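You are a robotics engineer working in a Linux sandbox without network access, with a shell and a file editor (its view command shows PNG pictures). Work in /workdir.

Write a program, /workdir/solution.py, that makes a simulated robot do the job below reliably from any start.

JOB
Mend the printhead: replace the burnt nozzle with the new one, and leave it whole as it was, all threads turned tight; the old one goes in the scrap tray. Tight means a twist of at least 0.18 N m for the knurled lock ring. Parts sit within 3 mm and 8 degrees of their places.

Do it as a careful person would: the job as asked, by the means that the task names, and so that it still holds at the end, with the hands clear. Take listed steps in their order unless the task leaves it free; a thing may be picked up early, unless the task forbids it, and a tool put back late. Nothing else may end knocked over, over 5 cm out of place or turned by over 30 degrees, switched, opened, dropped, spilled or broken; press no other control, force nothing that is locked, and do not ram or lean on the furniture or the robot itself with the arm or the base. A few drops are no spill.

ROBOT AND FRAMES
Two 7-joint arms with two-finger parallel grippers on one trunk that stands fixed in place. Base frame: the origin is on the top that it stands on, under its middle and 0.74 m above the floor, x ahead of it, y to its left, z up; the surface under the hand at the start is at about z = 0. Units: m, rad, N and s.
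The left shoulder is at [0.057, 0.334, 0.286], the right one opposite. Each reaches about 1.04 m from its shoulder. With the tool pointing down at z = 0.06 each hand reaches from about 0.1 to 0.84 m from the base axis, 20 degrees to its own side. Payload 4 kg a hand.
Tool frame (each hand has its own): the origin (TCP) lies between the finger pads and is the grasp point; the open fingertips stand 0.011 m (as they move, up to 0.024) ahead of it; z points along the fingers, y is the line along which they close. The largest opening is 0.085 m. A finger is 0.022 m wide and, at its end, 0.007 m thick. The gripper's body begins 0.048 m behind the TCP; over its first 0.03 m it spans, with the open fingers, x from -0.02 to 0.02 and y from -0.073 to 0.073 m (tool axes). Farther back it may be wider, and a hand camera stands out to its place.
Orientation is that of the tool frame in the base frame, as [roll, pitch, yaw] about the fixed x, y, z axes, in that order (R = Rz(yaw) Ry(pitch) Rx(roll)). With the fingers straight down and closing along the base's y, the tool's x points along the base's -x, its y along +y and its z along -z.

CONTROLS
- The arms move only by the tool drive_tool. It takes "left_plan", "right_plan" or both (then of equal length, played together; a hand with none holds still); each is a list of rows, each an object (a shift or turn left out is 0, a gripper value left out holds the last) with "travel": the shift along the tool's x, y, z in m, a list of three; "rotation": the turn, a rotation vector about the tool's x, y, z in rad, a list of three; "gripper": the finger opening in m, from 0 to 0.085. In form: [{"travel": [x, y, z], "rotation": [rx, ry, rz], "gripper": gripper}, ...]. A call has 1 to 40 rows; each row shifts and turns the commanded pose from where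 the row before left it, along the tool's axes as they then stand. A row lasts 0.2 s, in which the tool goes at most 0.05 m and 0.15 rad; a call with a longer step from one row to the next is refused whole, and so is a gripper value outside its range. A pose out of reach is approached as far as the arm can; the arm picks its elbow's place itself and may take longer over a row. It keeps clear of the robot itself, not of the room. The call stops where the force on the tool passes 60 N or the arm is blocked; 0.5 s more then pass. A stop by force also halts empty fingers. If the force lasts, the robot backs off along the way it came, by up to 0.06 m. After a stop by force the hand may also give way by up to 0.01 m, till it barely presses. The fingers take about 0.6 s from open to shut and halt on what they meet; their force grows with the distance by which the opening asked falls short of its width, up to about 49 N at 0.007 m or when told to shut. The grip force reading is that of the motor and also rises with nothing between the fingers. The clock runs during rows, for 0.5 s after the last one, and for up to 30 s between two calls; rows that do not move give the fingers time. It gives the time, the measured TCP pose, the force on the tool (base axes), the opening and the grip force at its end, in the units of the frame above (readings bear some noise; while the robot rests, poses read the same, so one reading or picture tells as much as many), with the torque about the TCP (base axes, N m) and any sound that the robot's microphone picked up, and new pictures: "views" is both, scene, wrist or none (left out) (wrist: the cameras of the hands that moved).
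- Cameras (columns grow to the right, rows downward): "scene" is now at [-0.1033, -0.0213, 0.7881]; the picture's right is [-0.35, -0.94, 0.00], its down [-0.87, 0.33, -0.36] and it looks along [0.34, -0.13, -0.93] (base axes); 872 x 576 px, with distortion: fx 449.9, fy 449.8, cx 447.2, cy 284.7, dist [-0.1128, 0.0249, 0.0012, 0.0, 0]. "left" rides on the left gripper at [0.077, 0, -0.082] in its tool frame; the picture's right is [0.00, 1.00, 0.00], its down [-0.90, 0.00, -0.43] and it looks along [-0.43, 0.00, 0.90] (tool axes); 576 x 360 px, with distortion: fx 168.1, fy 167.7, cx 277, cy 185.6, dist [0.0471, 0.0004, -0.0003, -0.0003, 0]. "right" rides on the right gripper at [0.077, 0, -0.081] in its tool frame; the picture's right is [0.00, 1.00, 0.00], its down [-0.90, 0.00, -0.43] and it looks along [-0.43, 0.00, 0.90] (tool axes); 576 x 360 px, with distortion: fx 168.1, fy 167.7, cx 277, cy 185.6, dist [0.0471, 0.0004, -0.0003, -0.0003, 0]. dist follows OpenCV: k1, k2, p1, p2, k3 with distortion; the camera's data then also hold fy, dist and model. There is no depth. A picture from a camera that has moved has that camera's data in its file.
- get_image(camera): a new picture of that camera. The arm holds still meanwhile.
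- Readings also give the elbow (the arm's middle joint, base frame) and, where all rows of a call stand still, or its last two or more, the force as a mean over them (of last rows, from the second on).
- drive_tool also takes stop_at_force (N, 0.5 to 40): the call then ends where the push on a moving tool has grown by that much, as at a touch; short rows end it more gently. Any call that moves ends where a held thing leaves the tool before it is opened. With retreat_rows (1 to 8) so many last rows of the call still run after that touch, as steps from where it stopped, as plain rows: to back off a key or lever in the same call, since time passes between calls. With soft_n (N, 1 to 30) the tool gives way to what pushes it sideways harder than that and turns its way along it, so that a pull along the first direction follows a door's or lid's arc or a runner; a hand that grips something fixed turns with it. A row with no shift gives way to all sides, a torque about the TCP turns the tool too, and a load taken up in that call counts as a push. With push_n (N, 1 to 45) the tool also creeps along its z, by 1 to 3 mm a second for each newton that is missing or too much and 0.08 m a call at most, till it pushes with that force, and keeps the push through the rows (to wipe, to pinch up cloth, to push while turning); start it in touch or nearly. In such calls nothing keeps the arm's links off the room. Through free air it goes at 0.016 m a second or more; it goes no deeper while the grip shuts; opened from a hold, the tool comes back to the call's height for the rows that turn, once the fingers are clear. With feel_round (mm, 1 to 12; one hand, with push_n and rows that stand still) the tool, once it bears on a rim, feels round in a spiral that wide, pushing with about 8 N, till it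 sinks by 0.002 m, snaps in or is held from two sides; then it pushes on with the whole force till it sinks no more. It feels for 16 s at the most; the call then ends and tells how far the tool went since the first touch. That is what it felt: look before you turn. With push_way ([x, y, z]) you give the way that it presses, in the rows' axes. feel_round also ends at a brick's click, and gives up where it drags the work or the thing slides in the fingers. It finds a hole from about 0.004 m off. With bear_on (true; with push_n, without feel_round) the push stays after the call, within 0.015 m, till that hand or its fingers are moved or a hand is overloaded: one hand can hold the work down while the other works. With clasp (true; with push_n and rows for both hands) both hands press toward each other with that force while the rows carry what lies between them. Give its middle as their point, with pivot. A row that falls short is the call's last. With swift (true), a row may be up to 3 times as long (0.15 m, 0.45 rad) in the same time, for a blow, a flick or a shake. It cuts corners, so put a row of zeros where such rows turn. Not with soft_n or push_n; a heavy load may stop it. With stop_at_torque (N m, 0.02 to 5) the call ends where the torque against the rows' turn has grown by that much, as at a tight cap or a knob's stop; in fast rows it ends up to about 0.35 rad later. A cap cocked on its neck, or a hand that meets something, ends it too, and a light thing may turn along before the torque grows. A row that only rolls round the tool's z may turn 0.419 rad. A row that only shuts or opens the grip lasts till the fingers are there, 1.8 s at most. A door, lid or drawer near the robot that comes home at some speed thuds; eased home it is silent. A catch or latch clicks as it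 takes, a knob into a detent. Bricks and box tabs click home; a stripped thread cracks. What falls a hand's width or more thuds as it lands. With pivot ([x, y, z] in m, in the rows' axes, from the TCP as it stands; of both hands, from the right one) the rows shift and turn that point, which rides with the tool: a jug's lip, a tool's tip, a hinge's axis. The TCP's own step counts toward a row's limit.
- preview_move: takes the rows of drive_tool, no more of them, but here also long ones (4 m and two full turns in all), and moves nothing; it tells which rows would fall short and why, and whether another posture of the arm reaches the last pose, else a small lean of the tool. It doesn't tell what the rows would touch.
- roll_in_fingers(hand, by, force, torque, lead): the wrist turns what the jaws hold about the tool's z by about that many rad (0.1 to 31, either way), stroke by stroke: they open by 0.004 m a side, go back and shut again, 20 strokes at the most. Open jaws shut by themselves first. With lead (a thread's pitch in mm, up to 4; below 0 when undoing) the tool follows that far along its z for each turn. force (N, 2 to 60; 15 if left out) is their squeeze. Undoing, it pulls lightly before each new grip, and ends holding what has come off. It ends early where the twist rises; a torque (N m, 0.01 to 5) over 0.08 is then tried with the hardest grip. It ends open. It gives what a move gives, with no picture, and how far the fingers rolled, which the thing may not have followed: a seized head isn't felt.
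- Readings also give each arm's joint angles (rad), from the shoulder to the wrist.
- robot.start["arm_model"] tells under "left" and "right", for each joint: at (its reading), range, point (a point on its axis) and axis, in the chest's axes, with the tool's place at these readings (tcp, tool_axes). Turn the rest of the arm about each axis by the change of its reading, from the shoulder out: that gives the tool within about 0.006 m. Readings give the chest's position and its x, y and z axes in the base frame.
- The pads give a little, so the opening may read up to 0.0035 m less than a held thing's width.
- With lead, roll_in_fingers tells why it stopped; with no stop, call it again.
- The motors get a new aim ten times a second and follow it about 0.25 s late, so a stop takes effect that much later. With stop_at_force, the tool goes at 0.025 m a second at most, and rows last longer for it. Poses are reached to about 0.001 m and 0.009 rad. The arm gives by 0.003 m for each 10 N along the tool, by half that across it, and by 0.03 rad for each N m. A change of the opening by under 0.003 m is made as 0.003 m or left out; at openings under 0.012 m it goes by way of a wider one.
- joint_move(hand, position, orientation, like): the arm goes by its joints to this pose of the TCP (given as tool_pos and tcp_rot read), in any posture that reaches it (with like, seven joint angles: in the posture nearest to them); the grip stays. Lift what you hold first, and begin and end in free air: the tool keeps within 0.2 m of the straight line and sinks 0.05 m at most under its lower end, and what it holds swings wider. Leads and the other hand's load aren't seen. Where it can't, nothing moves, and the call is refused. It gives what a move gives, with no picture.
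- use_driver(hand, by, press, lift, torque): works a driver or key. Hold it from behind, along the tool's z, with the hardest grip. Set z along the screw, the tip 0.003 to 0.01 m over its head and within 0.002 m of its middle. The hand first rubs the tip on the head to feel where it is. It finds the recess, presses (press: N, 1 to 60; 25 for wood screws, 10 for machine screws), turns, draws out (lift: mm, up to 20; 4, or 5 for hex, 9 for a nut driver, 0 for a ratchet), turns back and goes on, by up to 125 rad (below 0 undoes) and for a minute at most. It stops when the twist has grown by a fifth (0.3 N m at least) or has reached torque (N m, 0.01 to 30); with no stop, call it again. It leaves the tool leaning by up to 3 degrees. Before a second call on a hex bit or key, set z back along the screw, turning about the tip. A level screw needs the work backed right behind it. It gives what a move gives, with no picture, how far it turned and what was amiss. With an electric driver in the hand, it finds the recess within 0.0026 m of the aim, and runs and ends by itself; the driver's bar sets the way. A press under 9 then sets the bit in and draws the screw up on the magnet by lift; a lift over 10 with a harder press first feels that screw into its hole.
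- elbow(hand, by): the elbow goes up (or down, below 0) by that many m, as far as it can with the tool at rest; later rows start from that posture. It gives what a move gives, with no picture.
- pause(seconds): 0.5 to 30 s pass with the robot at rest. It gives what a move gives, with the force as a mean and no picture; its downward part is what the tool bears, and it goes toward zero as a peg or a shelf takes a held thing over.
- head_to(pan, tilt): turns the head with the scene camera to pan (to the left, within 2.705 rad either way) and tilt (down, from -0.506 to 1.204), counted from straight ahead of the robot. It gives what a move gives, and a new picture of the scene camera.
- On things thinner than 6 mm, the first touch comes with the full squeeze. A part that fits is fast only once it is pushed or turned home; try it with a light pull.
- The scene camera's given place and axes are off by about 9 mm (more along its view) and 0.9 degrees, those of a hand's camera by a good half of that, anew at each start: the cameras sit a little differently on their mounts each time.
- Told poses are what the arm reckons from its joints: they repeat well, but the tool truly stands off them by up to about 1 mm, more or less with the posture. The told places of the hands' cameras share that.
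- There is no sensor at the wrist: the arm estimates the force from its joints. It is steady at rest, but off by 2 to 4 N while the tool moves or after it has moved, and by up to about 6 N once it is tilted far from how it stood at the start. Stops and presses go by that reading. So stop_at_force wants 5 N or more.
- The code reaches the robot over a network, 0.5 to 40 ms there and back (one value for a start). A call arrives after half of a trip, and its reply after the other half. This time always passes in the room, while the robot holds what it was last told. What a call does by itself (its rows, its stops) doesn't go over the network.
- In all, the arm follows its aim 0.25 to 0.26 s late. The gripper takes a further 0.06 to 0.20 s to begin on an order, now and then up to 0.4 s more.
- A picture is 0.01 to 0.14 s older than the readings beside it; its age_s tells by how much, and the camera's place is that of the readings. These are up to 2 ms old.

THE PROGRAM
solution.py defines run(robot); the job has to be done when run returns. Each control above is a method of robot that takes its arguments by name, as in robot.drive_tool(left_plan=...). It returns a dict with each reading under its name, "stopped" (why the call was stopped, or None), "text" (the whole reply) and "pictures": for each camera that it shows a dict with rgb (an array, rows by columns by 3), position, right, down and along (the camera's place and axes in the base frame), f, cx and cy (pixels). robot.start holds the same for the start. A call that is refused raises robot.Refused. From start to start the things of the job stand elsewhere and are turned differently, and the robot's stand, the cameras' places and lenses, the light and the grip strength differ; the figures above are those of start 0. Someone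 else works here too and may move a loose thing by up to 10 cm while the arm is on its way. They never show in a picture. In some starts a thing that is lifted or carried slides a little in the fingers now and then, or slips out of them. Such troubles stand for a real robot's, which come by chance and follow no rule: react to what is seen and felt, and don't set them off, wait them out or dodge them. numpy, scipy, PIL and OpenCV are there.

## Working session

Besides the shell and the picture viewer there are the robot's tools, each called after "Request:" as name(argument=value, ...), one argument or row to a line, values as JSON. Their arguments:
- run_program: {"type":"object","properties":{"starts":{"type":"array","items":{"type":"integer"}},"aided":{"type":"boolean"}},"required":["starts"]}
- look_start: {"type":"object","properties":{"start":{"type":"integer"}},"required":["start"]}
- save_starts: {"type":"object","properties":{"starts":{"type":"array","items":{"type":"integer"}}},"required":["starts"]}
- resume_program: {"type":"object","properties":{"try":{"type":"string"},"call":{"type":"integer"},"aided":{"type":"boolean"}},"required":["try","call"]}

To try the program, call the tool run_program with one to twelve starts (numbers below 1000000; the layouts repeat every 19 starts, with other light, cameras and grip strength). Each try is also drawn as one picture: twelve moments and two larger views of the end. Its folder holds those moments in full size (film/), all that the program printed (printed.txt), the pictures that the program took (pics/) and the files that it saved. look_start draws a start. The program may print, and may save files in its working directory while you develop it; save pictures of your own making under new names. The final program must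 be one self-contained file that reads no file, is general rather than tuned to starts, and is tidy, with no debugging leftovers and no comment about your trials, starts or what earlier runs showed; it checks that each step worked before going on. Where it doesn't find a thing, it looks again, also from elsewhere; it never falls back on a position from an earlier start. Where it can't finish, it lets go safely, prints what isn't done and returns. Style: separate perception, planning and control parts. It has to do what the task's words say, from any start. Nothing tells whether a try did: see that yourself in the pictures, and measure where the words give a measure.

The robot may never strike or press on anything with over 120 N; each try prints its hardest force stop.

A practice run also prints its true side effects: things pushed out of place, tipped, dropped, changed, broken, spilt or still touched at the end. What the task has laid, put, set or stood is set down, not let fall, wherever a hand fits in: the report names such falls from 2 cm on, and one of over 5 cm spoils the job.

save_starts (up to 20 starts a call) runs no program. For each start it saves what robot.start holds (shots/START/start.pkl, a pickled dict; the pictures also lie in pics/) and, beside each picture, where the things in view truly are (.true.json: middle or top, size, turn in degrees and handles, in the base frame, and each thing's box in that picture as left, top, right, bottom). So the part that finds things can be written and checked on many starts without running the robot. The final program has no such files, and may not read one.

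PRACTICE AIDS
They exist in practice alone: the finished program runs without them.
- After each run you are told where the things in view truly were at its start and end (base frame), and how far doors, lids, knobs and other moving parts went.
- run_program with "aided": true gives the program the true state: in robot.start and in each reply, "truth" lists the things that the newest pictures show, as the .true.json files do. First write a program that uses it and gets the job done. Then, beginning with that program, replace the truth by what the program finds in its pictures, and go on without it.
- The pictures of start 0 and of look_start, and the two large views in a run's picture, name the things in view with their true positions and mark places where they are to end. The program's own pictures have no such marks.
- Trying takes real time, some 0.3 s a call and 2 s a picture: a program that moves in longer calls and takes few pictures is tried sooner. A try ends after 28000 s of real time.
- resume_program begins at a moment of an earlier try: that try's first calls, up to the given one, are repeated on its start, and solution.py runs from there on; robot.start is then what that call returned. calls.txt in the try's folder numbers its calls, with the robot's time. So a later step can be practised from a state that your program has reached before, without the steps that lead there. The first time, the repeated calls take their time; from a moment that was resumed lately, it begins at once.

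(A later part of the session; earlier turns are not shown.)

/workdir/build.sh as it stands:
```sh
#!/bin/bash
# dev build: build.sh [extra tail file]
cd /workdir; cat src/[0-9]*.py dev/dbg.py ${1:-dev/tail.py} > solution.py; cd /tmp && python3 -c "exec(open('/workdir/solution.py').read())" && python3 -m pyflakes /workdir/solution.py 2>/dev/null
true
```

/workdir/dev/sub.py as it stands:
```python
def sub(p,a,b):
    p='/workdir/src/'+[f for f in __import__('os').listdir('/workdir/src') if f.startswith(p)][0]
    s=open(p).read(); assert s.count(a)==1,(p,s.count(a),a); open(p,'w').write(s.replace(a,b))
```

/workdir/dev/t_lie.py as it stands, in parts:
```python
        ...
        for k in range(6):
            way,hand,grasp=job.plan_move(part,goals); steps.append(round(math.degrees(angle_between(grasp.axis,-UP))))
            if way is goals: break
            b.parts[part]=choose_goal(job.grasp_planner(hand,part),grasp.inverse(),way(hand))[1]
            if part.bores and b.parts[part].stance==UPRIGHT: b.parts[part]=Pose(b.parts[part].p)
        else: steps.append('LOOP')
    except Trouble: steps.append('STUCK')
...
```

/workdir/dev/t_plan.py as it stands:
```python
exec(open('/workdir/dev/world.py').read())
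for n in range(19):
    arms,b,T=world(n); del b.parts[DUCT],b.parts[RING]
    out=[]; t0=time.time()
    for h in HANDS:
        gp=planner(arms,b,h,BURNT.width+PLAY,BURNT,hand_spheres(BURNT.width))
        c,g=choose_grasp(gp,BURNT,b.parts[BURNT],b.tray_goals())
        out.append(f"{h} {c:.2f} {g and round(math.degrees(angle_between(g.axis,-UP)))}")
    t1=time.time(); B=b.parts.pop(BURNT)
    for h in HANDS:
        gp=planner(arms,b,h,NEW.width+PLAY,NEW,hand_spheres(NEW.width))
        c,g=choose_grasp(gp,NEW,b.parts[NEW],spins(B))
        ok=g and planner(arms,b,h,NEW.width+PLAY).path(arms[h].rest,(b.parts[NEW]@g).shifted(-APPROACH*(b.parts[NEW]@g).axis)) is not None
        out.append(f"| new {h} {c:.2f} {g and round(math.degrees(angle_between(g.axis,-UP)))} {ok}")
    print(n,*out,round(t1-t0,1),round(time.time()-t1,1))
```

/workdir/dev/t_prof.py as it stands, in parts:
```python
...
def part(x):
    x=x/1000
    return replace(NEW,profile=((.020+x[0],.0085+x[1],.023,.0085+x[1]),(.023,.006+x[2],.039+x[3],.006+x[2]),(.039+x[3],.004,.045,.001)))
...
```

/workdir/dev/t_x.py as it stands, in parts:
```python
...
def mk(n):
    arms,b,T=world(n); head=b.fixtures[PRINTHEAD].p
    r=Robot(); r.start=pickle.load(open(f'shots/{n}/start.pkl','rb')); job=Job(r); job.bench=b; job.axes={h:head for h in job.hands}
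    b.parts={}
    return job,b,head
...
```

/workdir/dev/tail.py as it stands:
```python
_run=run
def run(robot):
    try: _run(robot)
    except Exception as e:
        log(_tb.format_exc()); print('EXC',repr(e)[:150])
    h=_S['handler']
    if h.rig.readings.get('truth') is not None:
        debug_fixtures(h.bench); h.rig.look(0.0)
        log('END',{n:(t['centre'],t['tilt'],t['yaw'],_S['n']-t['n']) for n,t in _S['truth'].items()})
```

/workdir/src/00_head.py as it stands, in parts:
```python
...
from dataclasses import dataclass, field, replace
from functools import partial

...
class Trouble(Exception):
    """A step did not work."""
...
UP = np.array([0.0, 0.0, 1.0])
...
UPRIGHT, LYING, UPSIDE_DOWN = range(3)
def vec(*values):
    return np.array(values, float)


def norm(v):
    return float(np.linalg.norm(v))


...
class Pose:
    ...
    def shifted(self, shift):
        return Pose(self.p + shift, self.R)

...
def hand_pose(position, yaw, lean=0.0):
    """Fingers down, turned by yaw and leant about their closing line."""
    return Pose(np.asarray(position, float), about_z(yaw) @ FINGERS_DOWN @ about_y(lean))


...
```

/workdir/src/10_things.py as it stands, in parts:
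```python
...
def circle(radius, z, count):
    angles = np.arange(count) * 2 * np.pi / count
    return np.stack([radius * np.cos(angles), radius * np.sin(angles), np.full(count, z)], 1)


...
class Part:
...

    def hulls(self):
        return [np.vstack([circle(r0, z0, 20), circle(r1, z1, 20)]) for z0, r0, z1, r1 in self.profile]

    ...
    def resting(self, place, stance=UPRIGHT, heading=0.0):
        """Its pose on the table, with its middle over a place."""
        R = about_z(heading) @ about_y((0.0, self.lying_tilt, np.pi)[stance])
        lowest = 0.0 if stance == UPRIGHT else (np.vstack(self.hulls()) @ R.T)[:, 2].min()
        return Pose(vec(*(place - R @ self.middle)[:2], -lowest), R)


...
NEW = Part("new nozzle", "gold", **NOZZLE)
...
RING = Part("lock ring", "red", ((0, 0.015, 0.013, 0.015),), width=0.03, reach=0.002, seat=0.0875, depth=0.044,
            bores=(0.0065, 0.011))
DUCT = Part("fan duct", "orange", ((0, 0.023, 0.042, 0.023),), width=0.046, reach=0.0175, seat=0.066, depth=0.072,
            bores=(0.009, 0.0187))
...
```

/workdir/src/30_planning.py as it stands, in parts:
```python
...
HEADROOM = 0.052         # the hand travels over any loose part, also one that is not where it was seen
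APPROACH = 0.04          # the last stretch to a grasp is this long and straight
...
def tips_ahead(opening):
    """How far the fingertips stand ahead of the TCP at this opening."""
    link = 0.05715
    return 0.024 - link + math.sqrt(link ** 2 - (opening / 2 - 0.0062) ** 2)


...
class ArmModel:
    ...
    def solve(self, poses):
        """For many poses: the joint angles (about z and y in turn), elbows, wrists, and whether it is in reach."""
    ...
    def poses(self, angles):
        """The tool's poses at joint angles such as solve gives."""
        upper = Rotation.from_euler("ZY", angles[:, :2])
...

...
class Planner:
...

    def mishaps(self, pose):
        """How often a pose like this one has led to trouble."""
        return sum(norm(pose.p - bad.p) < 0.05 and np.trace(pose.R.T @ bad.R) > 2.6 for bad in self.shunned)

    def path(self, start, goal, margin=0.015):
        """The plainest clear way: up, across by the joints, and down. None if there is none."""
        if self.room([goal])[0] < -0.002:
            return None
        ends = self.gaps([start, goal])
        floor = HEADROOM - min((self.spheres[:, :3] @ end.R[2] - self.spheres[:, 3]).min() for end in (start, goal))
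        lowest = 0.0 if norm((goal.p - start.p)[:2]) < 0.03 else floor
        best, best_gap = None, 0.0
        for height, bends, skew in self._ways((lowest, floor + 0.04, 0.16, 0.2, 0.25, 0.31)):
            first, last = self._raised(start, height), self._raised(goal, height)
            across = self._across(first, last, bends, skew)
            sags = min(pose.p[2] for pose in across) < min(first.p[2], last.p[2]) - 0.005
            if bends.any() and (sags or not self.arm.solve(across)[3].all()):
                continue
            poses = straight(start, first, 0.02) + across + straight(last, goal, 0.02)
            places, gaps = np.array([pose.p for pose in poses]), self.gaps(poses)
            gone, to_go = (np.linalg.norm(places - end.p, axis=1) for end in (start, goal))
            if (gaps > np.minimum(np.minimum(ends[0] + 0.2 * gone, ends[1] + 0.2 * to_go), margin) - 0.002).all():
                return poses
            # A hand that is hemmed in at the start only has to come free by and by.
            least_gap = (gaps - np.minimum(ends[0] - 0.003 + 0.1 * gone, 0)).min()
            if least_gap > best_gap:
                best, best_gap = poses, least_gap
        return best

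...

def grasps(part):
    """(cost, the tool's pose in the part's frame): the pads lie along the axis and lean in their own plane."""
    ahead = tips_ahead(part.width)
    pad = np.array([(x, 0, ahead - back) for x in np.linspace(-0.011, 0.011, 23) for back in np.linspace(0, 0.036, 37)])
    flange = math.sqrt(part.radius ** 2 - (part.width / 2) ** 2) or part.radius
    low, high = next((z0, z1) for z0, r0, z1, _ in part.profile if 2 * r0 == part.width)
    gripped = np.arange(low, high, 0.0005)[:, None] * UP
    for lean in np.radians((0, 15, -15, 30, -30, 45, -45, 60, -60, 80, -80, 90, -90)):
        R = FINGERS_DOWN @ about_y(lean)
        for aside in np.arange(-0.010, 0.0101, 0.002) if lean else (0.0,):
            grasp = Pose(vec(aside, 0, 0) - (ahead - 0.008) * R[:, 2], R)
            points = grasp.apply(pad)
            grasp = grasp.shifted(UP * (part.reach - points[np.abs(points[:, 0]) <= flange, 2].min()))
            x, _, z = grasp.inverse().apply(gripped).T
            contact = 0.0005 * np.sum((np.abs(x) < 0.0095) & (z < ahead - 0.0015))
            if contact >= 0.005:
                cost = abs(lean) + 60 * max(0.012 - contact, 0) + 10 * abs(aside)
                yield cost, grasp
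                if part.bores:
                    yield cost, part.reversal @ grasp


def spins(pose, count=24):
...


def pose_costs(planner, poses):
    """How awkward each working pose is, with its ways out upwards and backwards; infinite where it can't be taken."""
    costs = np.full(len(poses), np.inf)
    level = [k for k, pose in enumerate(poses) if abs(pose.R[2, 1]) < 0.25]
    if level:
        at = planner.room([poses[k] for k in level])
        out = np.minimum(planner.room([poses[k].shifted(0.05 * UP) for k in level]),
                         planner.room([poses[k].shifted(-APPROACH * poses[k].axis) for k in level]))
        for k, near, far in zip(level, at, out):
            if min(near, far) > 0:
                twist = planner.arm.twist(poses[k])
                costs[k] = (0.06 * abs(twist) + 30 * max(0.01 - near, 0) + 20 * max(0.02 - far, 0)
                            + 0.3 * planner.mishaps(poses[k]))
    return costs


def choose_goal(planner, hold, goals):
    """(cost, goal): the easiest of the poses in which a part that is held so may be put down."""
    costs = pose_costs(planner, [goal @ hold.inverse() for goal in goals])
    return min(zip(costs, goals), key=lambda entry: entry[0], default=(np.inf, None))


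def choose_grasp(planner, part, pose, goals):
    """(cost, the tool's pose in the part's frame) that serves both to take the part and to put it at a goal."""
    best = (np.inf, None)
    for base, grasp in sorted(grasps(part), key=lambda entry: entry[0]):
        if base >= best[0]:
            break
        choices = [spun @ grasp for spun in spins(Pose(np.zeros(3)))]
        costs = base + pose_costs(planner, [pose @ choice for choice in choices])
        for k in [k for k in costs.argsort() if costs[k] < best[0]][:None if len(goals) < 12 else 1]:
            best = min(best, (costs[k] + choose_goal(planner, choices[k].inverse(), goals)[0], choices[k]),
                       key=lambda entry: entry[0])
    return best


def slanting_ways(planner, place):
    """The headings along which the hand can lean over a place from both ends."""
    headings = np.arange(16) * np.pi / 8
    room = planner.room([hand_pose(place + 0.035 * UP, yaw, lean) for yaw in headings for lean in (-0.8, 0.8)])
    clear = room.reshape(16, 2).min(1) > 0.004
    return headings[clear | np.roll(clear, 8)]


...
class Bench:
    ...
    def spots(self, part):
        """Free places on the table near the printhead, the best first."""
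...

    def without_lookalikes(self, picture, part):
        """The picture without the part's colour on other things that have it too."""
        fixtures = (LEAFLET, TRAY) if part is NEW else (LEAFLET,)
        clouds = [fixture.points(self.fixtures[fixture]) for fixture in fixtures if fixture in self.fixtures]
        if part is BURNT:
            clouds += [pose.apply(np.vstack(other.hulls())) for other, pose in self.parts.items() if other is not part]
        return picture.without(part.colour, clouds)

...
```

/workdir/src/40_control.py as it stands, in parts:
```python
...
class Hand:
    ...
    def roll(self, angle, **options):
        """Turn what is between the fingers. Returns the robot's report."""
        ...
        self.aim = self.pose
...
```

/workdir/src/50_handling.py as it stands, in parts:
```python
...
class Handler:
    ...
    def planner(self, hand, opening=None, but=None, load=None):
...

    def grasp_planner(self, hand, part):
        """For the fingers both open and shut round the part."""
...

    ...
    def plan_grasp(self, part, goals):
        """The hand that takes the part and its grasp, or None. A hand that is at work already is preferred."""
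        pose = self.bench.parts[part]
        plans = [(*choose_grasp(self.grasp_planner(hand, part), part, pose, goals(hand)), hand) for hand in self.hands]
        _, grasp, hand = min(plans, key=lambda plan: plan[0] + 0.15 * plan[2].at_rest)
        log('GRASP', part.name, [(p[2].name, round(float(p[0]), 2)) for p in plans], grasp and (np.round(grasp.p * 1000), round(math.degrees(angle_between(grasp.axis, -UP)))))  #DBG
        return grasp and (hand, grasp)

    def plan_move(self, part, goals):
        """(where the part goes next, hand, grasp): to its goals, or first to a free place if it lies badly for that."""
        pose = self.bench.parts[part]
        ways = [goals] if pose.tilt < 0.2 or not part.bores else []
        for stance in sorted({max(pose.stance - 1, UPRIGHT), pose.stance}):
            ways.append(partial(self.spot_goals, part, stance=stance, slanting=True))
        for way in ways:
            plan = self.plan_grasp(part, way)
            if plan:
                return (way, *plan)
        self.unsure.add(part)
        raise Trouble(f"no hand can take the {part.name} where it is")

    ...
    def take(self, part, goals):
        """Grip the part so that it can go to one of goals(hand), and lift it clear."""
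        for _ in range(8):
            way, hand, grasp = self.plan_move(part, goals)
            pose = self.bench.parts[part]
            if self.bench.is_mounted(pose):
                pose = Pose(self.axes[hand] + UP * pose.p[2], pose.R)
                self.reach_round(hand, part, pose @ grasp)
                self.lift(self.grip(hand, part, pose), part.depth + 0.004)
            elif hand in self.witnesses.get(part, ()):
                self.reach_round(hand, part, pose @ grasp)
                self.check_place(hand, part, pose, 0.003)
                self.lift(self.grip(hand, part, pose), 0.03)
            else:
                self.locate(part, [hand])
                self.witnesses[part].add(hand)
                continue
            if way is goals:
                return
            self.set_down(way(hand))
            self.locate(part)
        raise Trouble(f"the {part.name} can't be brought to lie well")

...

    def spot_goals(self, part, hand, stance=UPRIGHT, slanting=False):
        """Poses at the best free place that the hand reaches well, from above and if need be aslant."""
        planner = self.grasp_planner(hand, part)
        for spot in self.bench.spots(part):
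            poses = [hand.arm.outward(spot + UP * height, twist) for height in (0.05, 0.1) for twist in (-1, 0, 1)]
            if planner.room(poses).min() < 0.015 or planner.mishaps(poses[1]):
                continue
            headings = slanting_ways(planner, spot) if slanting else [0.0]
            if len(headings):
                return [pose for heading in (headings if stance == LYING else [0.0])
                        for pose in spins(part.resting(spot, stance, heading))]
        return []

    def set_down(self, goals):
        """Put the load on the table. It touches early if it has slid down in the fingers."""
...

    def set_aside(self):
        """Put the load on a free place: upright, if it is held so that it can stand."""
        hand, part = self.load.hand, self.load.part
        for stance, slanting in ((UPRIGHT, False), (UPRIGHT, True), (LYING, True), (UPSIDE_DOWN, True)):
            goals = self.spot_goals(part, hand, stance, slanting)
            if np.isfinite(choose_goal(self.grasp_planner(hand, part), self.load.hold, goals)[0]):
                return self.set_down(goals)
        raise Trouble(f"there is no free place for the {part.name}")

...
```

```bash
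cd /workdir && cp -r src src_bak_022 && python3 - <<'E'
exec(open('dev/sub.py').read())
sub('00',"from functools import partial","from functools import cache, partial")
sub('30','''def grasps(part):
    """(cost, the tool's pose in the part's frame): the pads lie along the axis and lean in their own plane."""
    ahead = tips_ahead(part.width)
''','''@cache
def grasps(part):
    """(cost, the tool's pose in the part's frame), the best first: the pads lie along the axis and lean in their plane."""
    ahead, found = tips_ahead(part.width), []
''')
sub('30','''                yield cost, grasp
                if part.bores:
                    yield cost, part.reversal @ grasp
''','''                found += [(cost, grasp), (cost, part.reversal @ grasp)] if part.bores else [(cost, grasp)]
    return sorted(found, key=lambda entry: entry[0])
''')
sub('30',"for base, grasp in sorted(grasps(part), key=lambda entry: entry[0]):","for base, grasp in grasps(part):")
sub('30','''def slanting_ways(planner, place):
    """The headings along which the hand can lean over a place from both ends."""
    headings = np.arange(16) * np.pi / 8
    room = planner.room([hand_pose(place + 0.035 * UP, yaw, lean) for yaw in headings for lean in (-0.8, 0.8)])
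    clear = room.reshape(16, 2).min(1) > 0.004
    return headings[clear | np.roll(clear, 8)]
''','''def move_costs(planner, part, places):
    """The cost of moving the part in one grasp between any two places, each given as the poses that it allows."""
    costs = np.array([[base / 2 + pose_costs(planner, [pose @ grasp for pose in poses]).min(initial=np.inf)
                       for base, grasp in grasps(part)] for poses in places])
    return 1 + (costs[:, None] + costs).min(-1)


def first_stop(part, pose, stops, hands):
    """The first stop on the easiest series of moves to a goal, or None. Each hand is given as (planner, goals)."""
    places = [spins(place) for place in [pose] + stops]
    moves = np.min([move_costs(planner, part, places + [goals]) for planner, goals in hands], 0)
    remaining = np.where([part.is_ready(stop) for stop in stops], moves[1:-1, -1], np.inf)
    for _ in range(3):
        remaining = np.minimum(remaining, (moves[1:-1, 1:-1] + remaining).min(1, initial=np.inf))
    totals = moves[0, 1:-1] + remaining
    return stops[totals.argmin()] if np.isfinite(totals).any() else None
''')
sub('10','''    def hulls(self):
        return [np.vstack([circle(r0''','''    def is_ready(self, pose):
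        """Whether it can go to its goal from this pose. A hollow part has to be stood upright first."""
        return pose.tilt < 0.2 or not self.bores

    def hulls(self):
        return [np.vstack([circle(r0''')
sub('30','''    def without_lookalikes(self''','''    def stops(self, part):
        """The poses in which the part can rest on a few free places far apart, upright ones first."""
        places = []
        for spot in self.spots(part):
            if len(places) < 5 and all(norm(spot - place) > 0.12 for place in places):
                places.append(spot)
        ways = [(UPRIGHT, 0.0)] + [(LYING, k * np.pi / 6) for k in range(12)] + [(UPSIDE_DOWN, 0.0)] * bool(part.bores)
        return [part.resting(place, *way) for way in ways for place in places]

    def without_lookalikes(self''')
sub('50','''        pose = self.bench.parts[part]
        ways = [goals] if pose.tilt < 0.2 or not part.bores else []
        for stance in sorted({max(pose.stance - 1, UPRIGHT), pose.stance}):
            ways.append(partial(self.spot_goals, part, stance=stance, slanting=True))
        for way in ways:
            plan = self.plan_grasp(part, way)
            if plan:
                return (way, *plan)
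        self.unsure.add(part)
        raise Trouble(f"no hand can take the {part.name} where it is")
''','''        pose, stop = self.bench.parts[part], None
        plan = part.is_ready(pose) and self.plan_grasp(part, goals)
        if not plan:
            stop = first_stop(part, pose, self.bench.stops(part),
                              [(self.grasp_planner(hand, part), goals(hand)) for hand in self.hands])
            plan = stop and self.plan_grasp(part, lambda hand: spins(stop))
        if not plan:
            self.unsure.add(part)
            raise Trouble(f"no hand can take the {part.name} where it is")
        return (*plan, stop)
''')
sub('50','''"""(where the part goes next, hand, grasp): to its goals, or first to a free place if it lies badly for that."""''','''"""The hand, its grasp, and the pose to set the part down in first if it lies badly for its goals."""''')
sub('50',"way, hand, grasp = self.plan_move(part, goals)","hand, grasp, stop = self.plan_move(part, goals)")
sub('50','''            if way is goals:
                return
            self.set_down(way(hand))
''','''            if not stop:
                return
            self.set_down(spins(stop))
''')
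sub('50','''    def spot_goals(self, part, hand, stance=UPRIGHT, slanting=False):
        """Poses at the best free place that the hand reaches well, from above and if need be aslant."""
''','''    def spot_goals(self, part, hand):
        """Upright poses at the best free place that the hand reaches well from above."""
''')
sub('50','''            if planner.room(poses).min() < 0.015 or planner.mishaps(poses[1]):
                continue
            headings = slanting_ways(planner, spot) if slanting else [0.0]
            if len(headings):
                return [pose for heading in (headings if stance == LYING else [0.0])
                        for pose in spins(part.resting(spot, stance, heading))]
''','''            if planner.room(poses).min() > 0.015 and not planner.mishaps(poses[1]):
                return spins(part.resting(spot))
''')
sub('50','''        for stance, slanting in ((UPRIGHT, False), (UPRIGHT, True), (LYING, True), (UPSIDE_DOWN, True)):
            goals = self.spot_goals(part, hand, stance, slanting)
''','''        for goals in [self.spot_goals(part, hand), *map(spins, self.bench.stops(part))]:
''')
s=open('dev/t_lie.py').read()
s=s.replace("way,hand,grasp=job.plan_move","hand,grasp,stop=job.plan_move").replace("if way is goals: break","if not stop: break").replace("way(hand))[1]","spins(stop))[1]").replace("b.parts[part].stance==UPRIGHT","b.parts[part].tilt<0.2")
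open('dev/t_lie.py','w').write(s)
E
(timeout 570 python3 dev/t_lie.py 1 ring 2 1 > /tmp/a.txt 2>&1 &  timeout 570 python3 dev/t_lie.py 1 new 1 2 > /tmp/b.txt 2>&1; wait); cat /tmp/a.txt /tmp/b.txt
```

```text
   4 [-0.158 -0.119] [ 0.08 -0.05] [-0.   1.  -0.1] gap 0.042 ['STUCK'] views 3
   8 [-0.222  0.071] [0.07 0.04] [-0.6  0.8 -0.1] gap 0.023 ['STUCK'] views 3
   15 [-0.153  0.07 ] [ 0.09 -0.02] [-0.4  0.9 -0.1] gap 0.033 ['STUCK'] views 3
   16 [-0.239  0.087] [0.1  0.05] [-0.9  0.4 -0.1] gap 0.058 ['STUCK'] views 3
   2 [ 0.061 -0.161] [ 0.35 -0.1 ] [ 0.8 -0.6 -0.1] gap 0.018 ['STUCK'] views 3
   7 [ 0.064 -0.186] [ 0.25 -0.17] [ 0.7 -0.7 -0.1] gap 0.005 ['STUCK'] views 3
   10 [-0.201 -0.148] [ 0.14 -0.18] [ 0.2 -1.  -0.1] gap 0.151 ['STUCK'] views 3
   12 [0.187 0.137] [0.53 0.25] [-0.3  0.9 -0.1] gap 0.011 ['STUCK'] views 0
['new', '1', '2'] 8 of 38 [ 0 35  3] 11.4
```

```bash
cd /workdir && grep -n "first_stop\|def stops\|is_ready" src/*.py && cat > dev/t_x2.py <<'E'
exec(open('dev/t_x.py').read().split('if __name__')[0])
import cProfile,pstats
job,b,head=mk(5); part=RING
print([len(grasps(p)) for p in (NEW,RING,DUCT)])
b.parts[part]=part.resting(vec(0.17,-0.09,0),2,0.)
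pr=cProfile.Profile(); pr.enable()
r=job.plan_move(part,partial(job.seat_goals,part)); pr.disable()
print(r[2]); pstats.Stats(pr).sort_stats('cumtime').print_stats(16)
E
timeout 300 python3 dev/t_x2.py | cut -c1-150 | tail -32
```

```text
src/10_things.py:51:    def is_ready(self, pose):
src/30_planning.py:331:def first_stop(part, pose, stops, hands):
src/30_planning.py:335:    remaining = np.where([part.is_ready(stop) for stop in stops], moves[1:-1, -1], np.inf)
src/30_planning.py:391:    def stops(self, part):
src/50_handling.py:234:        plan = part.is_ready(pose) and self.plan_grasp(part, goals)
src/50_handling.py:236:            stop = first_stop(part, pose, self.bench.stops(part),
[107, 154, 234]
Pose(p=array([0.34675   , 0.04062917, 0.015     ]), R=array([[ 1.11022302e-16,  8.66025404e-01,  5.00000000e-01],
       [-1.92296269e-16,  5.00000000e-01, -8.66025404e-01],
       [-1.00000000e+00,  0.00000000e+00,  2.22044605e-16]]))
         59292501 function calls in 105.159 seconds

   Ordered by: cumulative time
   List reduced from 169 to 16 due to restriction <16>

   ncalls  tottime  percall  cumtime  percall filename:lineno(function)
        1    0.000    0.000  105.278  105.278 <string>:387(plan_move)
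    22537    0.911    0.000  102.636    0.005 <string>:926(pose_costs)
        1    0.000    0.000  101.758  101.758 <string>:969(first_stop)
        2    0.345    0.173  101.737   50.869 <string>:962(move_costs)
    67611    0.397    0.000   98.196    0.001 <string>:802(room)
    41022    0.363    0.000   80.883    0.002 <string>:795(gaps)
    82045    4.162    0.000   68.587    0.001 <string>:682(clearance)
   984539   11.804    0.000   30.019    0.000 <string>:125(distance)
  5243205   29.350    0.000   29.350    0.000 {method 'reduce' of 'numpy.ufunc' objects}
   120856    7.170    0.000   29.017    0.000 <string>:731(solve)
   369201    6.962    0.000   16.331    0.000 <string>:137(distance)
    82044    5.394    0.000   14.677    0.000 <string>:695(distance)
  1353740    0.668    0.000   13.111    0.000 {method 'max' of 'numpy.ndarray' objects}
```

```bash
cd /workdir && python3 - <<'E'
exec(open('dev/sub.py').read())
s=open('src/30_planning.py').read()
a=s.index('def pose_costs'); b=s.index('def choose_goal')
s=s[:a]+'''def pose_costs(planner, poses):
    """How awkward each working pose is, with its ways out upwards and backwards; infinite where it can't be taken."""
    costs = {k: 0.0 for k, pose in enumerate(poses) if abs(pose.R[2, 1]) < 0.25 and planner.lowest(pose) > 0}
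    for up, back, wanted, weight in ((0, 0, 0.01, 30), (0.05, 0, 0.02, 10), (0, APPROACH, 0.02, 10)):
        room = planner.room([poses[k].shifted(up * UP - back * poses[k].axis) for k in costs]) if costs else []
        costs = {k: costs[k] + weight * max(wanted - gap, 0) for k, gap in zip(costs, room) if gap > 0}
    twists = planner.arm.solve([poses[k] for k in costs])[0][:, 6] if costs else []
    costs = {k: costs[k] + 0.06 * abs(twist) + 0.3 * planner.mishaps(poses[k]) for k, twist in zip(costs, twists)}
    return np.array([costs.get(k, np.inf) for k in range(len(poses))])


'''+s[b:]
open('src/30_planning.py','w').write(s)
sub('30','''    def mishaps(self, pose):''','''    def lowest(self, pose):
        """The height of the hand's lowest point."""
        return pose.p[2] + (self.spheres[:, :3] @ pose.R[2] - self.spheres[:, 3]).min()

    def mishaps(self, pose):''')
sub('30',"floor = HEADROOM - min((self.spheres[:, :3] @ end.R[2] - self.spheres[:, 3]).min() for end in (start, goal))","floor = HEADROOM + max(end.p[2] - self.lowest(end) for end in (start, goal))")
sub('30',"len(places) < 5 and","len(places) < 4 and")
sub('30',"places = [spins(place) for place in [pose] + stops]","places = [spins(pose)] + [spins(stop, 8) for stop in stops]")
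E
timeout 300 python3 dev/t_x2.py | cut -c1-150 | tail -26
```

```text
       [ 0.0000000e+00,  1.0000000e+00,  0.0000000e+00],
       [-1.2246468e-16,  0.0000000e+00, -1.0000000e+00]]))
         14975741 function calls in 23.857 seconds

   Ordered by: cumulative time
   List reduced from 170 to 16 due to restriction <16>

   ncalls  tottime  percall  cumtime  percall filename:lineno(function)
        1    0.000    0.000   23.883   23.883 <string>:387(plan_move)
    17967    0.407    0.000   23.121    0.001 <string>:930(pose_costs)
        1    0.000    0.000   23.102   23.102 <string>:968(first_stop)
        2    0.108    0.054   23.095   11.548 <string>:961(move_costs)
    14801    0.095    0.000   21.446    0.001 <string>:802(room)
    10484    0.083    0.000   17.780    0.002 <string>:795(gaps)
    20969    1.041    0.000   14.826    0.001 <string>:682(clearance)
   251627    2.746    0.000    6.627    0.000 <string>:125(distance)
    28443    1.611    0.000    6.596    0.000 <string>:731(solve)
  1399225    5.941    0.000    5.941    0.000 {method 'reduce' of 'numpy.ufunc' objects}
    94359    1.623    0.000    3.651    0.000 <string>:137(distance)
    20968    0.990    0.000    2.649    0.000 <string>:695(distance)
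   345986    0.164    0.000    2.618    0.000 {method 'max' of 'numpy.ndarray' objects}
```

```bash
cd /workdir && export OMP_NUM_THREADS=1 && ( (python3 dev/t_lie.py 1 ring 2 1; python3 dev/t_lie.py 1 new 1 2; python3 dev/t_plan.py) > /tmp/a.txt 2>&1 &  (python3 dev/t_lie.py 1 ring 1 1; python3 dev/t_lie.py 1 duct 2 1) > /tmp/b.txt 2>&1; wait); cat /tmp/a.txt /tmp/b.txt
```

```text
Still running in the background as job /tmp/bash_jobs.1000/f53ebb8b5daf (pid 6611).
```

```bash
cat /tmp/a.txt /tmp/b.txt; ps aux | grep t_lie | head -3
```

```text
['ring', '2', '1'] 0 of 19 [ 0  0  0 15  4] 43.3
   4 [-0.158 -0.119] [ 0.08 -0.05] [-0.   1.  -0.1] gap 0.042 ['STUCK'] views 3
   8 [-0.222  0.071] [0.07 0.04] [-0.6  0.8 -0.1] gap 0.023 ['STUCK'] views 3
   15 [-0.153  0.07 ] [ 0.09 -0.02] [-0.4  0.9 -0.1] gap 0.033 ['STUCK'] views 3
   16 [-0.239  0.087] [0.1  0.05] [-0.9  0.4 -0.1] gap 0.058 ['STUCK'] views 3
   2 [ 0.061 -0.161] [ 0.35 -0.1 ] [ 0.8 -0.6 -0.1] gap 0.018 ['STUCK'] views 3
   7 [ 0.064 -0.186] [ 0.25 -0.17] [ 0.7 -0.7 -0.1] gap 0.005 ['STUCK'] views 3
   10 [-0.201 -0.148] [ 0.14 -0.18] [ 0.2 -1.  -0.1] gap 0.151 ['STUCK'] views 3
   12 [0.187 0.137] [0.53 0.25] [-0.3  0.9 -0.1] gap 0.011 ['STUCK'] views 0
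['new', '1', '2'] 8 of 38 [ 0 35  3] 2.1
0 left 0.25 0 right 0.22 0 | new left 0.19 0 True | new right 0.19 0 True 0.1 0.1
1 left 0.25 0 right 0.20 0 | new left 0.20 0 True | new right 0.19 0 True 0.2 0.1
2 left 0.37 0 right 0.22 0 | new left 1.06 30 True | new right 0.86 15 True 0.1 0.6
3 left 0.24 0 right 0.22 0 | new left 1.27 45 True | new right 0.74 15 True 0.1 0.6
4 left 0.29 0 right 0.23 0 | new left 0.19 0 True | new right 0.20 0 True 0.1 0.1
5 left 0.27 0 right 0.19 0 | new left 0.57 15 True | new right 0.20 0 True 0.1 0.5
6 left 0.26 0 right 0.20 0 | new left 0.19 0 True | new right 0.20 0 True 0.1 0.1
7 left 0.24 0 right 0.23 0 | new left 0.81 30 True | new right 0.21 0 True 0.1 0.3
8 left 0.26 0 right 0.20 0 | new left 0.22 0 True | new right 0.25 0 True 0.1 0.1
9 left 0.25 0 right 0.20 0 | new left 0.57 15 True | new right 0.19 0 True 0.1 0.2
10 left 0.28 0 right 0.19 0 | new left 0.20 0 True | new right 0.19 0 True 0.1 0.1
11 left 0.26 0 right 0.20 0 | new left 0.70 15 True | new right 0.20 0 True 0.1 0.4
12 left 0.25 0 right 0.20 0 | new left 0.55 15 True | new right 0.20 0 True 0.1 0.4
13 left 0.24 0 right 0.22 0 | new left 0.20 0 True | new right 0.21 0 True 0.1 0.1
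14 left 0.26 0 right 0.20 0 | new left 0.19 0 True | new right 0.20 0 True 0.1 0.1
15 left 0.27 0 right 0.20 0 | new left 0.20 0 True | new right 0.20 0 True 0.1 0.1
16 left 0.28 0 right 0.19 0 | new left 0.70 15 True | new right 0.35 0 True 0.1 0.5
17 left 0.24 0 right 0.22 0 | new left 0.55 15 True | new right 0.19 0 True 0.1 0.4
18 left 0.33 0 right 0.22 0 | new left 0.89 30 True | new right 0.62 15 True 0.1 0.7
   8 [-0.232  0.014] [ 0.06 -0.02] [ 1.  -0.3  0. ] gap 0.008 ['STUCK'] views 3
   16 [-0.153  0.07 ] [0.19 0.03] [-0.4  0.9  0. ] gap 0.014 ['STUCK'] views 3
['ring', '1', '1'] 2 of 19 [ 0  2  3 14] 34.6
agent     6837  0.0  0.0   4320  2640 ?        S    20:03   0:00 grep t_lie
```

```bash
cd /workdir && cat /tmp/b.txt | tail -3; ./build.sh; ls runs | tail -3
```

```text
   8 [-0.232  0.014] [ 0.06 -0.02] [ 1.  -0.3  0. ] gap 0.008 ['STUCK'] views 3
   16 [-0.153  0.07 ] [0.19 0.03] [-0.4  0.9  0. ] gap 0.014 ['STUCK'] views 3
['ring', '1', '1'] 2 of 19 [ 0  2  3 14] 34.6
022_start46
022_start49
022_start56
```

Request:
run_program(
  starts=[40,41,44,45,47,48,50,51,52,53,54,55],
  aided=true,
)

```text
start 40: the program ran to its end; ended at 536 s after 199 calls; force stops 0; side effects: none; picture: runs/023_start40/film.png
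truly, at the start (base frame, m): new nozzle middle [0.141, 0.274, 0.029], turned -74.0 degrees; fan duct middle [0.29, 0.065, 0.087], turned -90.0 degrees; burnt nozzle middle [0.29, 0.065, 0.097], turned -90.0 degrees; scrap tray top [0.29, -0.175, 0.004], turned -90.0 degrees; printhead leaflet middle [0.478, 0.139, 0.133], turned -98.0 degrees; scrap tray middle [0.29, -0.175, 0.013], turned -90.0 degrees
truly, at the end (base frame, m): new nozzle middle [0.29, 0.065, 0.097], turned 7.0 degrees; knurled lock ring middle [0.29, 0.065, 0.094], turned -148.0 degrees; fan duct middle [0.29, 0.065, 0.087], turned -90.0 degrees; burnt nozzle middle [0.292, -0.179, 0.012], turned -147.0 degrees; scrap tray top [0.29, -0.175, 0.004], turned -90.0 degrees; printhead leaflet middle [0.478, 0.139, 0.133], turned -98.0 degrees; scrap tray middle [0.29, -0.175, 0.013], turned -90.0 degrees; nozzle holder middle [0.165, 0.244, 0.014], turned -109.0 degrees
Done.

start 41: the program ran to its end; ended at 546 s after 200 calls; force stops 0; side effects: none; picture: runs/023_start41/film.png
truly, at the start (base frame, m): new nozzle middle [0.124, 0.27, 0.023], turned -169.0 degrees; knurled lock ring middle [0.29, 0.115, 0.094], turned -90.0 degrees; fan duct middle [0.29, 0.115, 0.087], turned -90.0 degrees; burnt nozzle middle [0.29, 0.115, 0.097], turned -90.0 degrees; scrap tray top [0.29, -0.125, 0.004], turned -90.0 degrees; printhead leaflet middle [0.495, 0.192, 0.133], turned -97.0 degrees; scrap tray middle [0.29, -0.125, 0.013], turned -90.0 degrees; nozzle holder middle [0.27, 0.305, 0.014], turned -90.0 degrees
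truly, at the end (base frame, m): new nozzle middle [0.29, 0.115, 0.097], turned -80.0 degrees; knurled lock ring middle [0.29, 0.115, 0.094], turned -147.0 degrees; fan duct middle [0.29, 0.115, 0.087], turned -89.0 degrees; burnt nozzle middle [0.286, -0.114, 0.012], turned 121.0 degrees; scrap tray top [0.29, -0.125, 0.004], turned -90.0 degrees; printhead leaflet middle [0.495, 0.192, 0.133], turned -97.0 degrees; nozzle holder middle [0.27, 0.305, 0.014], turned -90.0 degrees; scrap tray middle [0.29, -0.125, 0.013], turned -90.0 degrees
Done.

start 44: the program ran to its end; ended at 622 s after 233 calls; force stops 0; side effects: none; picture: runs/023_start44/film.png
truly, at the start (base frame, m): new nozzle middle [0.249, 0.063, 0.023], turned -51.0 degrees; knurled lock ring middle [0.29, -0.035, 0.094], turned -90.0 degrees; fan duct middle [0.29, -0.035, 0.087], turned -90.0 degrees; burnt nozzle middle [0.29, -0.035, 0.097], turned -90.0 degrees; scrap tray top [0.29, -0.275, 0.004], turned -90.0 degrees; printhead leaflet middle [0.52, -0.037, 0.133], turned -105.0 degrees; scrap tray middle [0.29, -0.275, 0.013], turned -90.0 degrees; nozzle holder middle [0.27, 0.155, 0.014], turned -90.0 degrees
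truly, at the end (base frame, m): new nozzle middle [0.29, -0.035, 0.097], turned -50.0 degrees; knurled lock ring middle [0.29, -0.035, 0.094], turned -175.0 degrees; fan duct middle [0.29, -0.035, 0.087], turned -91.0 degrees; burnt nozzle middle [0.287, -0.267, 0.012], turned -32.0 degrees; scrap tray top [0.29, -0.275, 0.004], turned -90.0 degrees; scrap tray middle [0.29, -0.275, 0.013], turned -90.0 degrees; nozzle holder middle [0.27, 0.155, 0.014], turned -90.0 degrees
Trouble: the lock ring isn't where it should be.
Done.

start 45: the program ran to its end; ended at 563 s after 204 calls; force stops 0; side effects: none; picture: runs/023_start45/film.png
truly, at the start (base frame, m): new nozzle middle [0.205, 0.293, 0.023], turned -159.0 degrees; knurled lock ring middle [0.19, 0.015, 0.094], turned -90.0 degrees; fan duct middle [0.19, 0.015, 0.087], turned -90.0 degrees; burnt nozzle middle [0.19, 0.015, 0.097], turned -90.0 degrees; scrap tray top [0.19, -0.225, 0.004], turned -90.0 degrees; printhead leaflet middle [0.448, -0.069, 0.133], turned -90.0 degrees; scrap tray middle [0.19, -0.225, 0.013], turned -90.0 degrees; nozzle holder middle [0.17, 0.205, 0.014], turned -90.0 degrees
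truly, at the end (base frame, m): new nozzle middle [0.19, 0.015, 0.097], turned -145.0 degrees; knurled lock ring middle [0.19, 0.015, 0.094], turned -133.0 degrees; fan duct middle [0.19, 0.015, 0.087], turned -90.0 degrees; burnt nozzle middle [0.192, -0.22, 0.012], turned 13.0 degrees; scrap tray top [0.19, -0.225, 0.004], turned -90.0 degrees; scrap tray middle [0.19, -0.225, 0.013], turned -90.0 degrees; printhead leaflet middle [0.448, -0.069, 0.133], turned -90.0 degrees; nozzle holder middle [0.17, 0.205, 0.014], turned -90.0 degrees
Done.

start 47: the program ran to its end; ended at 733 s after 267 calls; force stops 0; side effects: none; picture: runs/023_start47/film.png
truly, at the start (base frame, m): new nozzle middle [0.165, 0.196, 0.023], turned 133.0 degrees; knurled lock ring middle [0.34, 0.115, 0.094], turned -90.0 degrees; fan duct middle [0.34, 0.115, 0.087], turned -90.0 degrees; burnt nozzle middle [0.34, 0.115, 0.097], turned -90.0 degrees; scrap tray top [0.34, -0.125, 0.004], turned -90.0 degrees; scrap tray middle [0.34, -0.125, 0.013], turned -90.0 degrees; printhead leaflet middle [0.538, 0.143, 0.133], turned -96.0 degrees; nozzle holder middle [0.32, 0.305, 0.014], turned -90.0 degrees
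truly, at the end (base frame, m): new nozzle middle [0.34, 0.115, 0.097], turned 117.0 degrees; knurled lock ring middle [0.34, 0.115, 0.094], turned -136.0 degrees; fan duct middle [0.34, 0.115, 0.087], turned -27.0 degrees; burnt nozzle middle [0.344, -0.131, 0.012], turned -165.0 degrees; scrap tray top [0.34, -0.125, 0.004], turned -90.0 degrees; nozzle holder middle [0.32, 0.305, 0.014], turned -90.0 degrees; printhead leaflet middle [0.538, 0.143, 0.133], turned -96.0 degrees; scrap tray middle [0.34, -0.125, 0.013], turned -90.0 degrees
Trouble: the right camera doesn't show the fan duct's marks.
Trouble: the right hand did not get there: stopped in row 12 (right hand): the held thing left the tool; the commanded pose is now the measured one.
Done.

start 48: the program ran to its end; ended at 583 s after 208 calls; force stops 0; side effects: none; picture: runs/023_start48/film.png
truly, at the start (base frame, m): new nozzle middle [0.275, -0.133, 0.023], turned 106.0 degrees; fan duct middle [0.34, -0.035, 0.087], turned -90.0 degrees; burnt nozzle middle [0.34, -0.035, 0.097], turned -90.0 degrees; scrap tray top [0.34, -0.275, 0.004], turned -90.0 degrees; printhead leaflet middle [0.575, 0.076, 0.133], turned -89.0 degrees; scrap tray middle [0.34, -0.275, 0.013], turned -90.0 degrees; nozzle holder middle [0.32, 0.155, 0.014], turned -90.0 degrees
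truly, at the end (base frame, m): new nozzle middle [0.34, -0.035, 0.097], turned 106.0 degrees; knurled lock ring middle [0.34, -0.035, 0.094], turned -118.0 degrees; fan duct middle [0.34, -0.035, 0.087], turned -90.0 degrees; burnt nozzle middle [0.345, -0.27, 0.012], turned -99.0 degrees; scrap tray top [0.34, -0.275, 0.004], turned -90.0 degrees; scrap tray middle [0.34, -0.275, 0.013], turned -90.0 degrees; nozzle holder middle [0.32, 0.155, 0.014], turned -90.0 degrees; printhead leaflet middle [0.575, 0.076, 0.133], turned -89.0 degrees
Done.

start 50: the program ran to its end; ended at 868 s after 288 calls; force stops 0; side effects: none; picture: runs/023_start50/film.png
truly, at the start (base frame, m): new nozzle middle [0.284, 0.236, 0.023], turned 79.0 degrees; knurled lock ring middle [0.34, 0.115, 0.094], turned -90.0 degrees; fan duct middle [0.34, 0.115, 0.087], turned -90.0 degrees; burnt nozzle middle [0.34, 0.115, 0.097], turned -90.0 degrees; scrap tray top [0.34, -0.125, 0.004], turned -90.0 degrees; printhead leaflet middle [0.565, 0.113, 0.133], turned -89.0 degrees; nozzle holder middle [0.32, 0.305, 0.014], turned -90.0 degrees; scrap tray middle [0.34, -0.125, 0.013], turned -90.0 degrees
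truly, at the end (base frame, m): new nozzle middle [0.34, 0.115, 0.097], turned 64.0 degrees; fan duct middle [0.34, 0.115, 0.087], turned 120.0 degrees; burnt nozzle middle [0.34, -0.116, 0.012], turned -168.0 degrees; scrap tray top [0.34, -0.125, 0.004], turned -90.0 degrees; nozzle holder middle [0.32, 0.305, 0.014], turned -90.0 degrees; printhead leaflet middle [0.565, 0.113, 0.133], turned -89.0 degrees; scrap tray middle [0.34, -0.125, 0.013], turned -90.0 degrees
Trouble: the left hand did not get there: stopped in row 9 (left hand): the held thing left the tool; the commanded pose is now the measured one.
Done.

start 51: the program ran to its end; ended at 652 s after 234 calls; force stops 0; side effects: none; picture: runs/023_start51/film.png
truly, at the start (base frame, m): new nozzle middle [0.28, -0.005, 0.008], turned 122.0 degrees; knurled lock ring middle [0.29, 0.115, 0.094], turned -90.0 degrees; fan duct middle [0.29, 0.115, 0.087], turned -90.0 degrees; burnt nozzle middle [0.29, 0.115, 0.097], turned -90.0 degrees; scrap tray top [0.29, -0.125, 0.004], turned -90.0 degrees; printhead leaflet middle [0.545, 0.154, 0.133], turned -77.0 degrees; scrap tray middle [0.29, -0.125, 0.013], turned -90.0 degrees; nozzle holder middle [0.27, 0.305, 0.014], turned -90.0 degrees
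truly, at the end (base frame, m): new nozzle middle [0.29, 0.115, 0.097], turned -129.0 degrees; knurled lock ring middle [0.29, 0.115, 0.094], turned -148.0 degrees; fan duct middle [0.29, 0.115, 0.087], turned -90.0 degrees; burnt nozzle middle [0.3, -0.122, 0.012], turned -21.0 degrees; scrap tray top [0.29, -0.125, 0.004], turned -90.0 degrees; nozzle holder middle [0.269, 0.306, 0.014], turned -90.0 degrees; printhead leaflet middle [0.545, 0.154, 0.133], turned -77.0 degrees; scrap tray middle [0.29, -0.125, 0.013], turned -90.0 degrees
Trouble: the new nozzle has left the fingers.
Done.

start 52: the program ran to its end; ended at 853 s after 275 calls; force stops 0; side effects: none; picture: runs/023_start52/film.png
truly, at the start (base frame, m): new nozzle middle [0.212, 0.037, 0.023], turned -73.0 degrees; knurled lock ring middle [0.34, 0.015, 0.094], turned -90.0 degrees; fan duct middle [0.34, 0.015, 0.087], turned -90.0 degrees; burnt nozzle middle [0.34, 0.015, 0.097], turned -90.0 degrees; scrap tray top [0.34, -0.225, 0.004], turned -90.0 degrees; printhead leaflet middle [0.592, -0.051, 0.133], turned -100.0 degrees; nozzle holder middle [0.32, 0.205, 0.014], turned -90.0 degrees; scrap tray middle [0.34, -0.225, 0.013], turned -90.0 degrees
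truly, at the end (base frame, m): new nozzle middle [0.212, 0.037, 0.023], turned -73.0 degrees; knurled lock ring middle [0.34, 0.015, 0.094], turned -90.0 degrees; fan duct middle [0.34, 0.015, 0.087], turned -90.0 degrees; burnt nozzle middle [0.34, 0.015, 0.097], turned -90.0 degrees; scrap tray top [0.34, -0.225, 0.004], turned -90.0 degrees; scrap tray middle [0.34, -0.225, 0.013], turned -90.0 degrees; nozzle holder middle [0.32, 0.205, 0.014], turned -90.0 degrees
Trouble: the printhead was not found.
Trouble: the printhead was not found.
Trouble: the printhead was not found.
Trouble: the printhead was not found.
Trouble: the printhead was not found.
Trouble: the printhead was not found.
Trouble: the printhead was not found.
Trouble: the printhead was not found.
Not done: find the printhead; find the new nozzle; take the fan duct off; unscrew the lock ring; put the burnt nozzle in the scrap tray; put the new nozzle in; screw the lock ring tight; press the fan duct home; take the hands clear.

start 53: the program ran to its end; ended at 595 s after 210 calls; force stops 0; side effects: none; picture: runs/023_start53/film.png
truly, at the start (base frame, m): new nozzle middle [0.339, -0.014, 0.023], turned 85.0 degrees; fan duct middle [0.24, -0.085, 0.087], turned -90.0 degrees; burnt nozzle middle [0.24, -0.085, 0.097], turned -90.0 degrees; scrap tray top [0.24, -0.325, 0.004], turned -90.0 degrees; printhead leaflet middle [0.5, -0.206, 0.133], turned -95.0 degrees; scrap tray middle [0.24, -0.325, 0.013], turned -90.0 degrees
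truly, at the end (base frame, m): new nozzle middle [0.24, -0.085, 0.097], turned 98.0 degrees; knurled lock ring middle [0.24, -0.085, 0.094], turned -135.0 degrees; fan duct middle [0.24, -0.085, 0.087], turned -90.0 degrees; burnt nozzle middle [0.241, -0.331, 0.012], turned -169.0 degrees; scrap tray top [0.24, -0.325, 0.004], turned -90.0 degrees; printhead leaflet middle [0.5, -0.206, 0.133], turned -95.0 degrees; scrap tray middle [0.24, -0.325, 0.013], turned -90.0 degrees; nozzle holder middle [0.22, 0.105, 0.014], turned -90.0 degrees
Done.

start 54: the program ran to its end; ended at 584 s after 212 calls; force stops 0; side effects: none; picture: runs/023_start54/film.png
truly, at the start (base frame, m): new nozzle middle [0.214, 0.116, 0.031], turned 39.0 degrees; knurled lock ring middle [0.34, -0.035, 0.094], turned -90.0 degrees; fan duct middle [0.34, -0.035, 0.087], turned -90.0 degrees; burnt nozzle middle [0.34, -0.035, 0.097], turned -90.0 degrees; scrap tray top [0.34, -0.275, 0.004], turned -90.0 degrees; printhead leaflet middle [0.583, -0.037, 0.133], turned -107.0 degrees; scrap tray middle [0.34, -0.275, 0.013], turned -90.0 degrees; nozzle holder middle [0.225, 0.082, 0.014], turned -65.0 degrees
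truly, at the end (base frame, m): new nozzle middle [0.34, -0.035, 0.097], turned 15.0 degrees; knurled lock ring middle [0.34, -0.035, 0.094], turned -154.0 degrees; fan duct middle [0.34, -0.035, 0.087], turned -91.0 degrees; burnt nozzle middle [0.336, -0.276, 0.012], turned -6.0 degrees; scrap tray top [0.34, -0.275, 0.004], turned -90.0 degrees; scrap tray middle [0.34, -0.275, 0.013], turned -90.0 degrees
Done.

start 55: the program ran to its end; ended at 556 s after 203 calls; force stops 0; side effects: none; picture: runs/023_start55/film.png
truly, at the start (base frame, m): new nozzle middle [0.063, 0.104, 0.023], turned 150.0 degrees; fan duct middle [0.29, 0.115, 0.087], turned -90.0 degrees; burnt nozzle middle [0.29, 0.115, 0.097], turned -90.0 degrees; scrap tray top [0.29, -0.125, 0.004], turned -90.0 degrees; printhead leaflet middle [0.53, 0.07, 0.133], turned -70.0 degrees; nozzle holder middle [0.27, 0.305, 0.014], turned -90.0 degrees; scrap tray middle [0.29, -0.125, 0.013], turned -90.0 degrees
truly, at the end (base frame, m): new nozzle middle [0.29, 0.115, 0.097], turned 121.0 degrees; knurled lock ring middle [0.29, 0.115, 0.094], turned -146.0 degrees; fan duct middle [0.29, 0.115, 0.087], turned -89.0 degrees; burnt nozzle middle [0.294, -0.133, 0.012], turned -146.0 degrees; scrap tray top [0.29, -0.125, 0.004], turned -90.0 degrees; nozzle holder middle [0.27, 0.305, 0.014], turned -90.0 degrees; scrap tray middle [0.29, -0.125, 0.013], turned -90.0 degrees; printhead leaflet middle [0.53, 0.07, 0.133], turned -70.0 degrees
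Done.
```

```bash
cd /workdir && tail -4 /tmp/b.txt; P='^(TIGHT|TROUBLE)' dev/S 023 50 47 44 51; head -20 runs/023_start52/log.txt | cut -c1-150; ls runs/023_start52 runs/023_start52/pics | head -20
```

```text
   8 [-0.232  0.014] [ 0.06 -0.02] [ 1.  -0.3  0. ] gap 0.008 ['STUCK'] views 3
   16 [-0.153  0.07 ] [0.19 0.03] [-0.4  0.9  0. ] gap 0.014 ['STUCK'] views 3
['ring', '1', '1'] 2 of 19 [ 0  2  3 14] 34.6
['duct', '2', '1'] 0 of 19 [ 0  0  0 18  1] 63.0
== runs/023_start50
TROUBLE the left hand did not get there: stopped in row 9 (left hand): the held thing left the tool; the commanded pose is now the measured one
TIGHT the twist at the wrist rose to the torque asked for 18.919999999999998
== runs/023_start47
TROUBLE the right camera doesn't show the fan duct's marks
TROUBLE the right hand did not get there: stopped in row 12 (right hand): the held thing left the tool; the commanded pose is now the measured one
TIGHT the twist at the wrist rose to the torque asked for 18.919999999999998
== runs/023_start44
TROUBLE the lock ring isn't where it should be
TIGHT the twist at the wrist rose to the torque asked for 19.147
== runs/023_start51
TROUBLE the new nozzle has left the fingers
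TIGHT the twist at the wrist rose to the torque asked for 18.85
STEP find the printhead
  #1 7.7 joint l n0  p 0.3796 0.3896 0.3258 r [-3.14, 0.0, 0.183] F [-1.2, 2.6, -0.3] w 0.0852 g 0.1 q7 0.003  
  #2 8.8 drive l n1  p 0.3797 0.3899 0.3259 r [-3.14, 0.0, 0.181] F [-0.8, 2.8, -0.6] w 0.0604 g 0.1 q7 0.007  
  #3 16.8 joint r n0  p 0.3800 -0.3903 0.3255 r [3.136, -0.001, -0.182] F [-0.8, 0.6, 0.5] w 0.0852 g 0.0 q7 -0.005  
  #4 17.9 drive r n1  p 0.3803 -0.3899 0.3254 r [-3.14, -0.002, -0.187] F [-0.7, 0.6, 1.0] w 0.0604 g 0.3 q7 -0.003  
   fixture printhead 1 0.0 [ 0.   -0.35]
   fixture printhead 1 0.0 [ 0.   -0.35]
   fixture printhead 1 0.0 [ 0.   -0.35]
  #8 31.1 drive l n27  p 0.3003 0.2501 0.3103 r [-3.138, 0.004, -1.82] F [-2.7, 2.5, -0.8] w 0.0604 g 0.0 q7 1.534  
  #9 picture left overviews
   fixture printhead 1 0.0 [ 0.   -0.35]
  #10 37.9 drive l n28  p 0.3002 0.2502 0.3097 r [3.138, -0.002, 1.18] F [-1.2, 3.0, -0.1] w 0.0604 g 0.1 q7 -1.414  
  #11 picture left overviews
   fixture printhead 1 0.0 [ 0.   -0.35]
  #12 44.8 drive l n28  p 0.2995 -0.0001 0.3103 r [3.14, 0.003, -2.449] F [-1.1, 1.5, -0.1] w 0.0604 g 0.0 q7 1.171  
  #13 46.6 elbow l n0 {'by': 0.3} p 0.2999 0.0002 0.3101 r [3.14, 0.003, -2.445] F [-1.0, 1.9, 0.2] w 0.0604 g 0.0 q7 1.37  ['left hand out of reach, 
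  #14 picture left overviews
   fixture printhead 1 0.0 [ 0.   -0.35]
  #15 53.5 drive l n28  p 0.2998 0.0003 0.3099 r [3.138, 0.002, 0.553] F [-2.0, 3.0, 0.4] w 0.0604 g 0.2 q7 -1.494  
  #16 picture left overviews
runs/023_start52:
005_overviews.pkl
006_overviews.pkl
007_overviews.pkl
009_overviews.pkl
011_overviews.pkl
014_overviews.pkl
016_overviews.pkl
019_overviews.pkl
021_overviews.pkl
024_overviews.pkl
026_overviews.pkl
028_overviews.pkl
031_overviews.pkl
033_overviews.pkl
036_overviews.pkl
039_overviews.pkl
040_overviews.pkl
041_overviews.pkl
043_overviews.pkl
```

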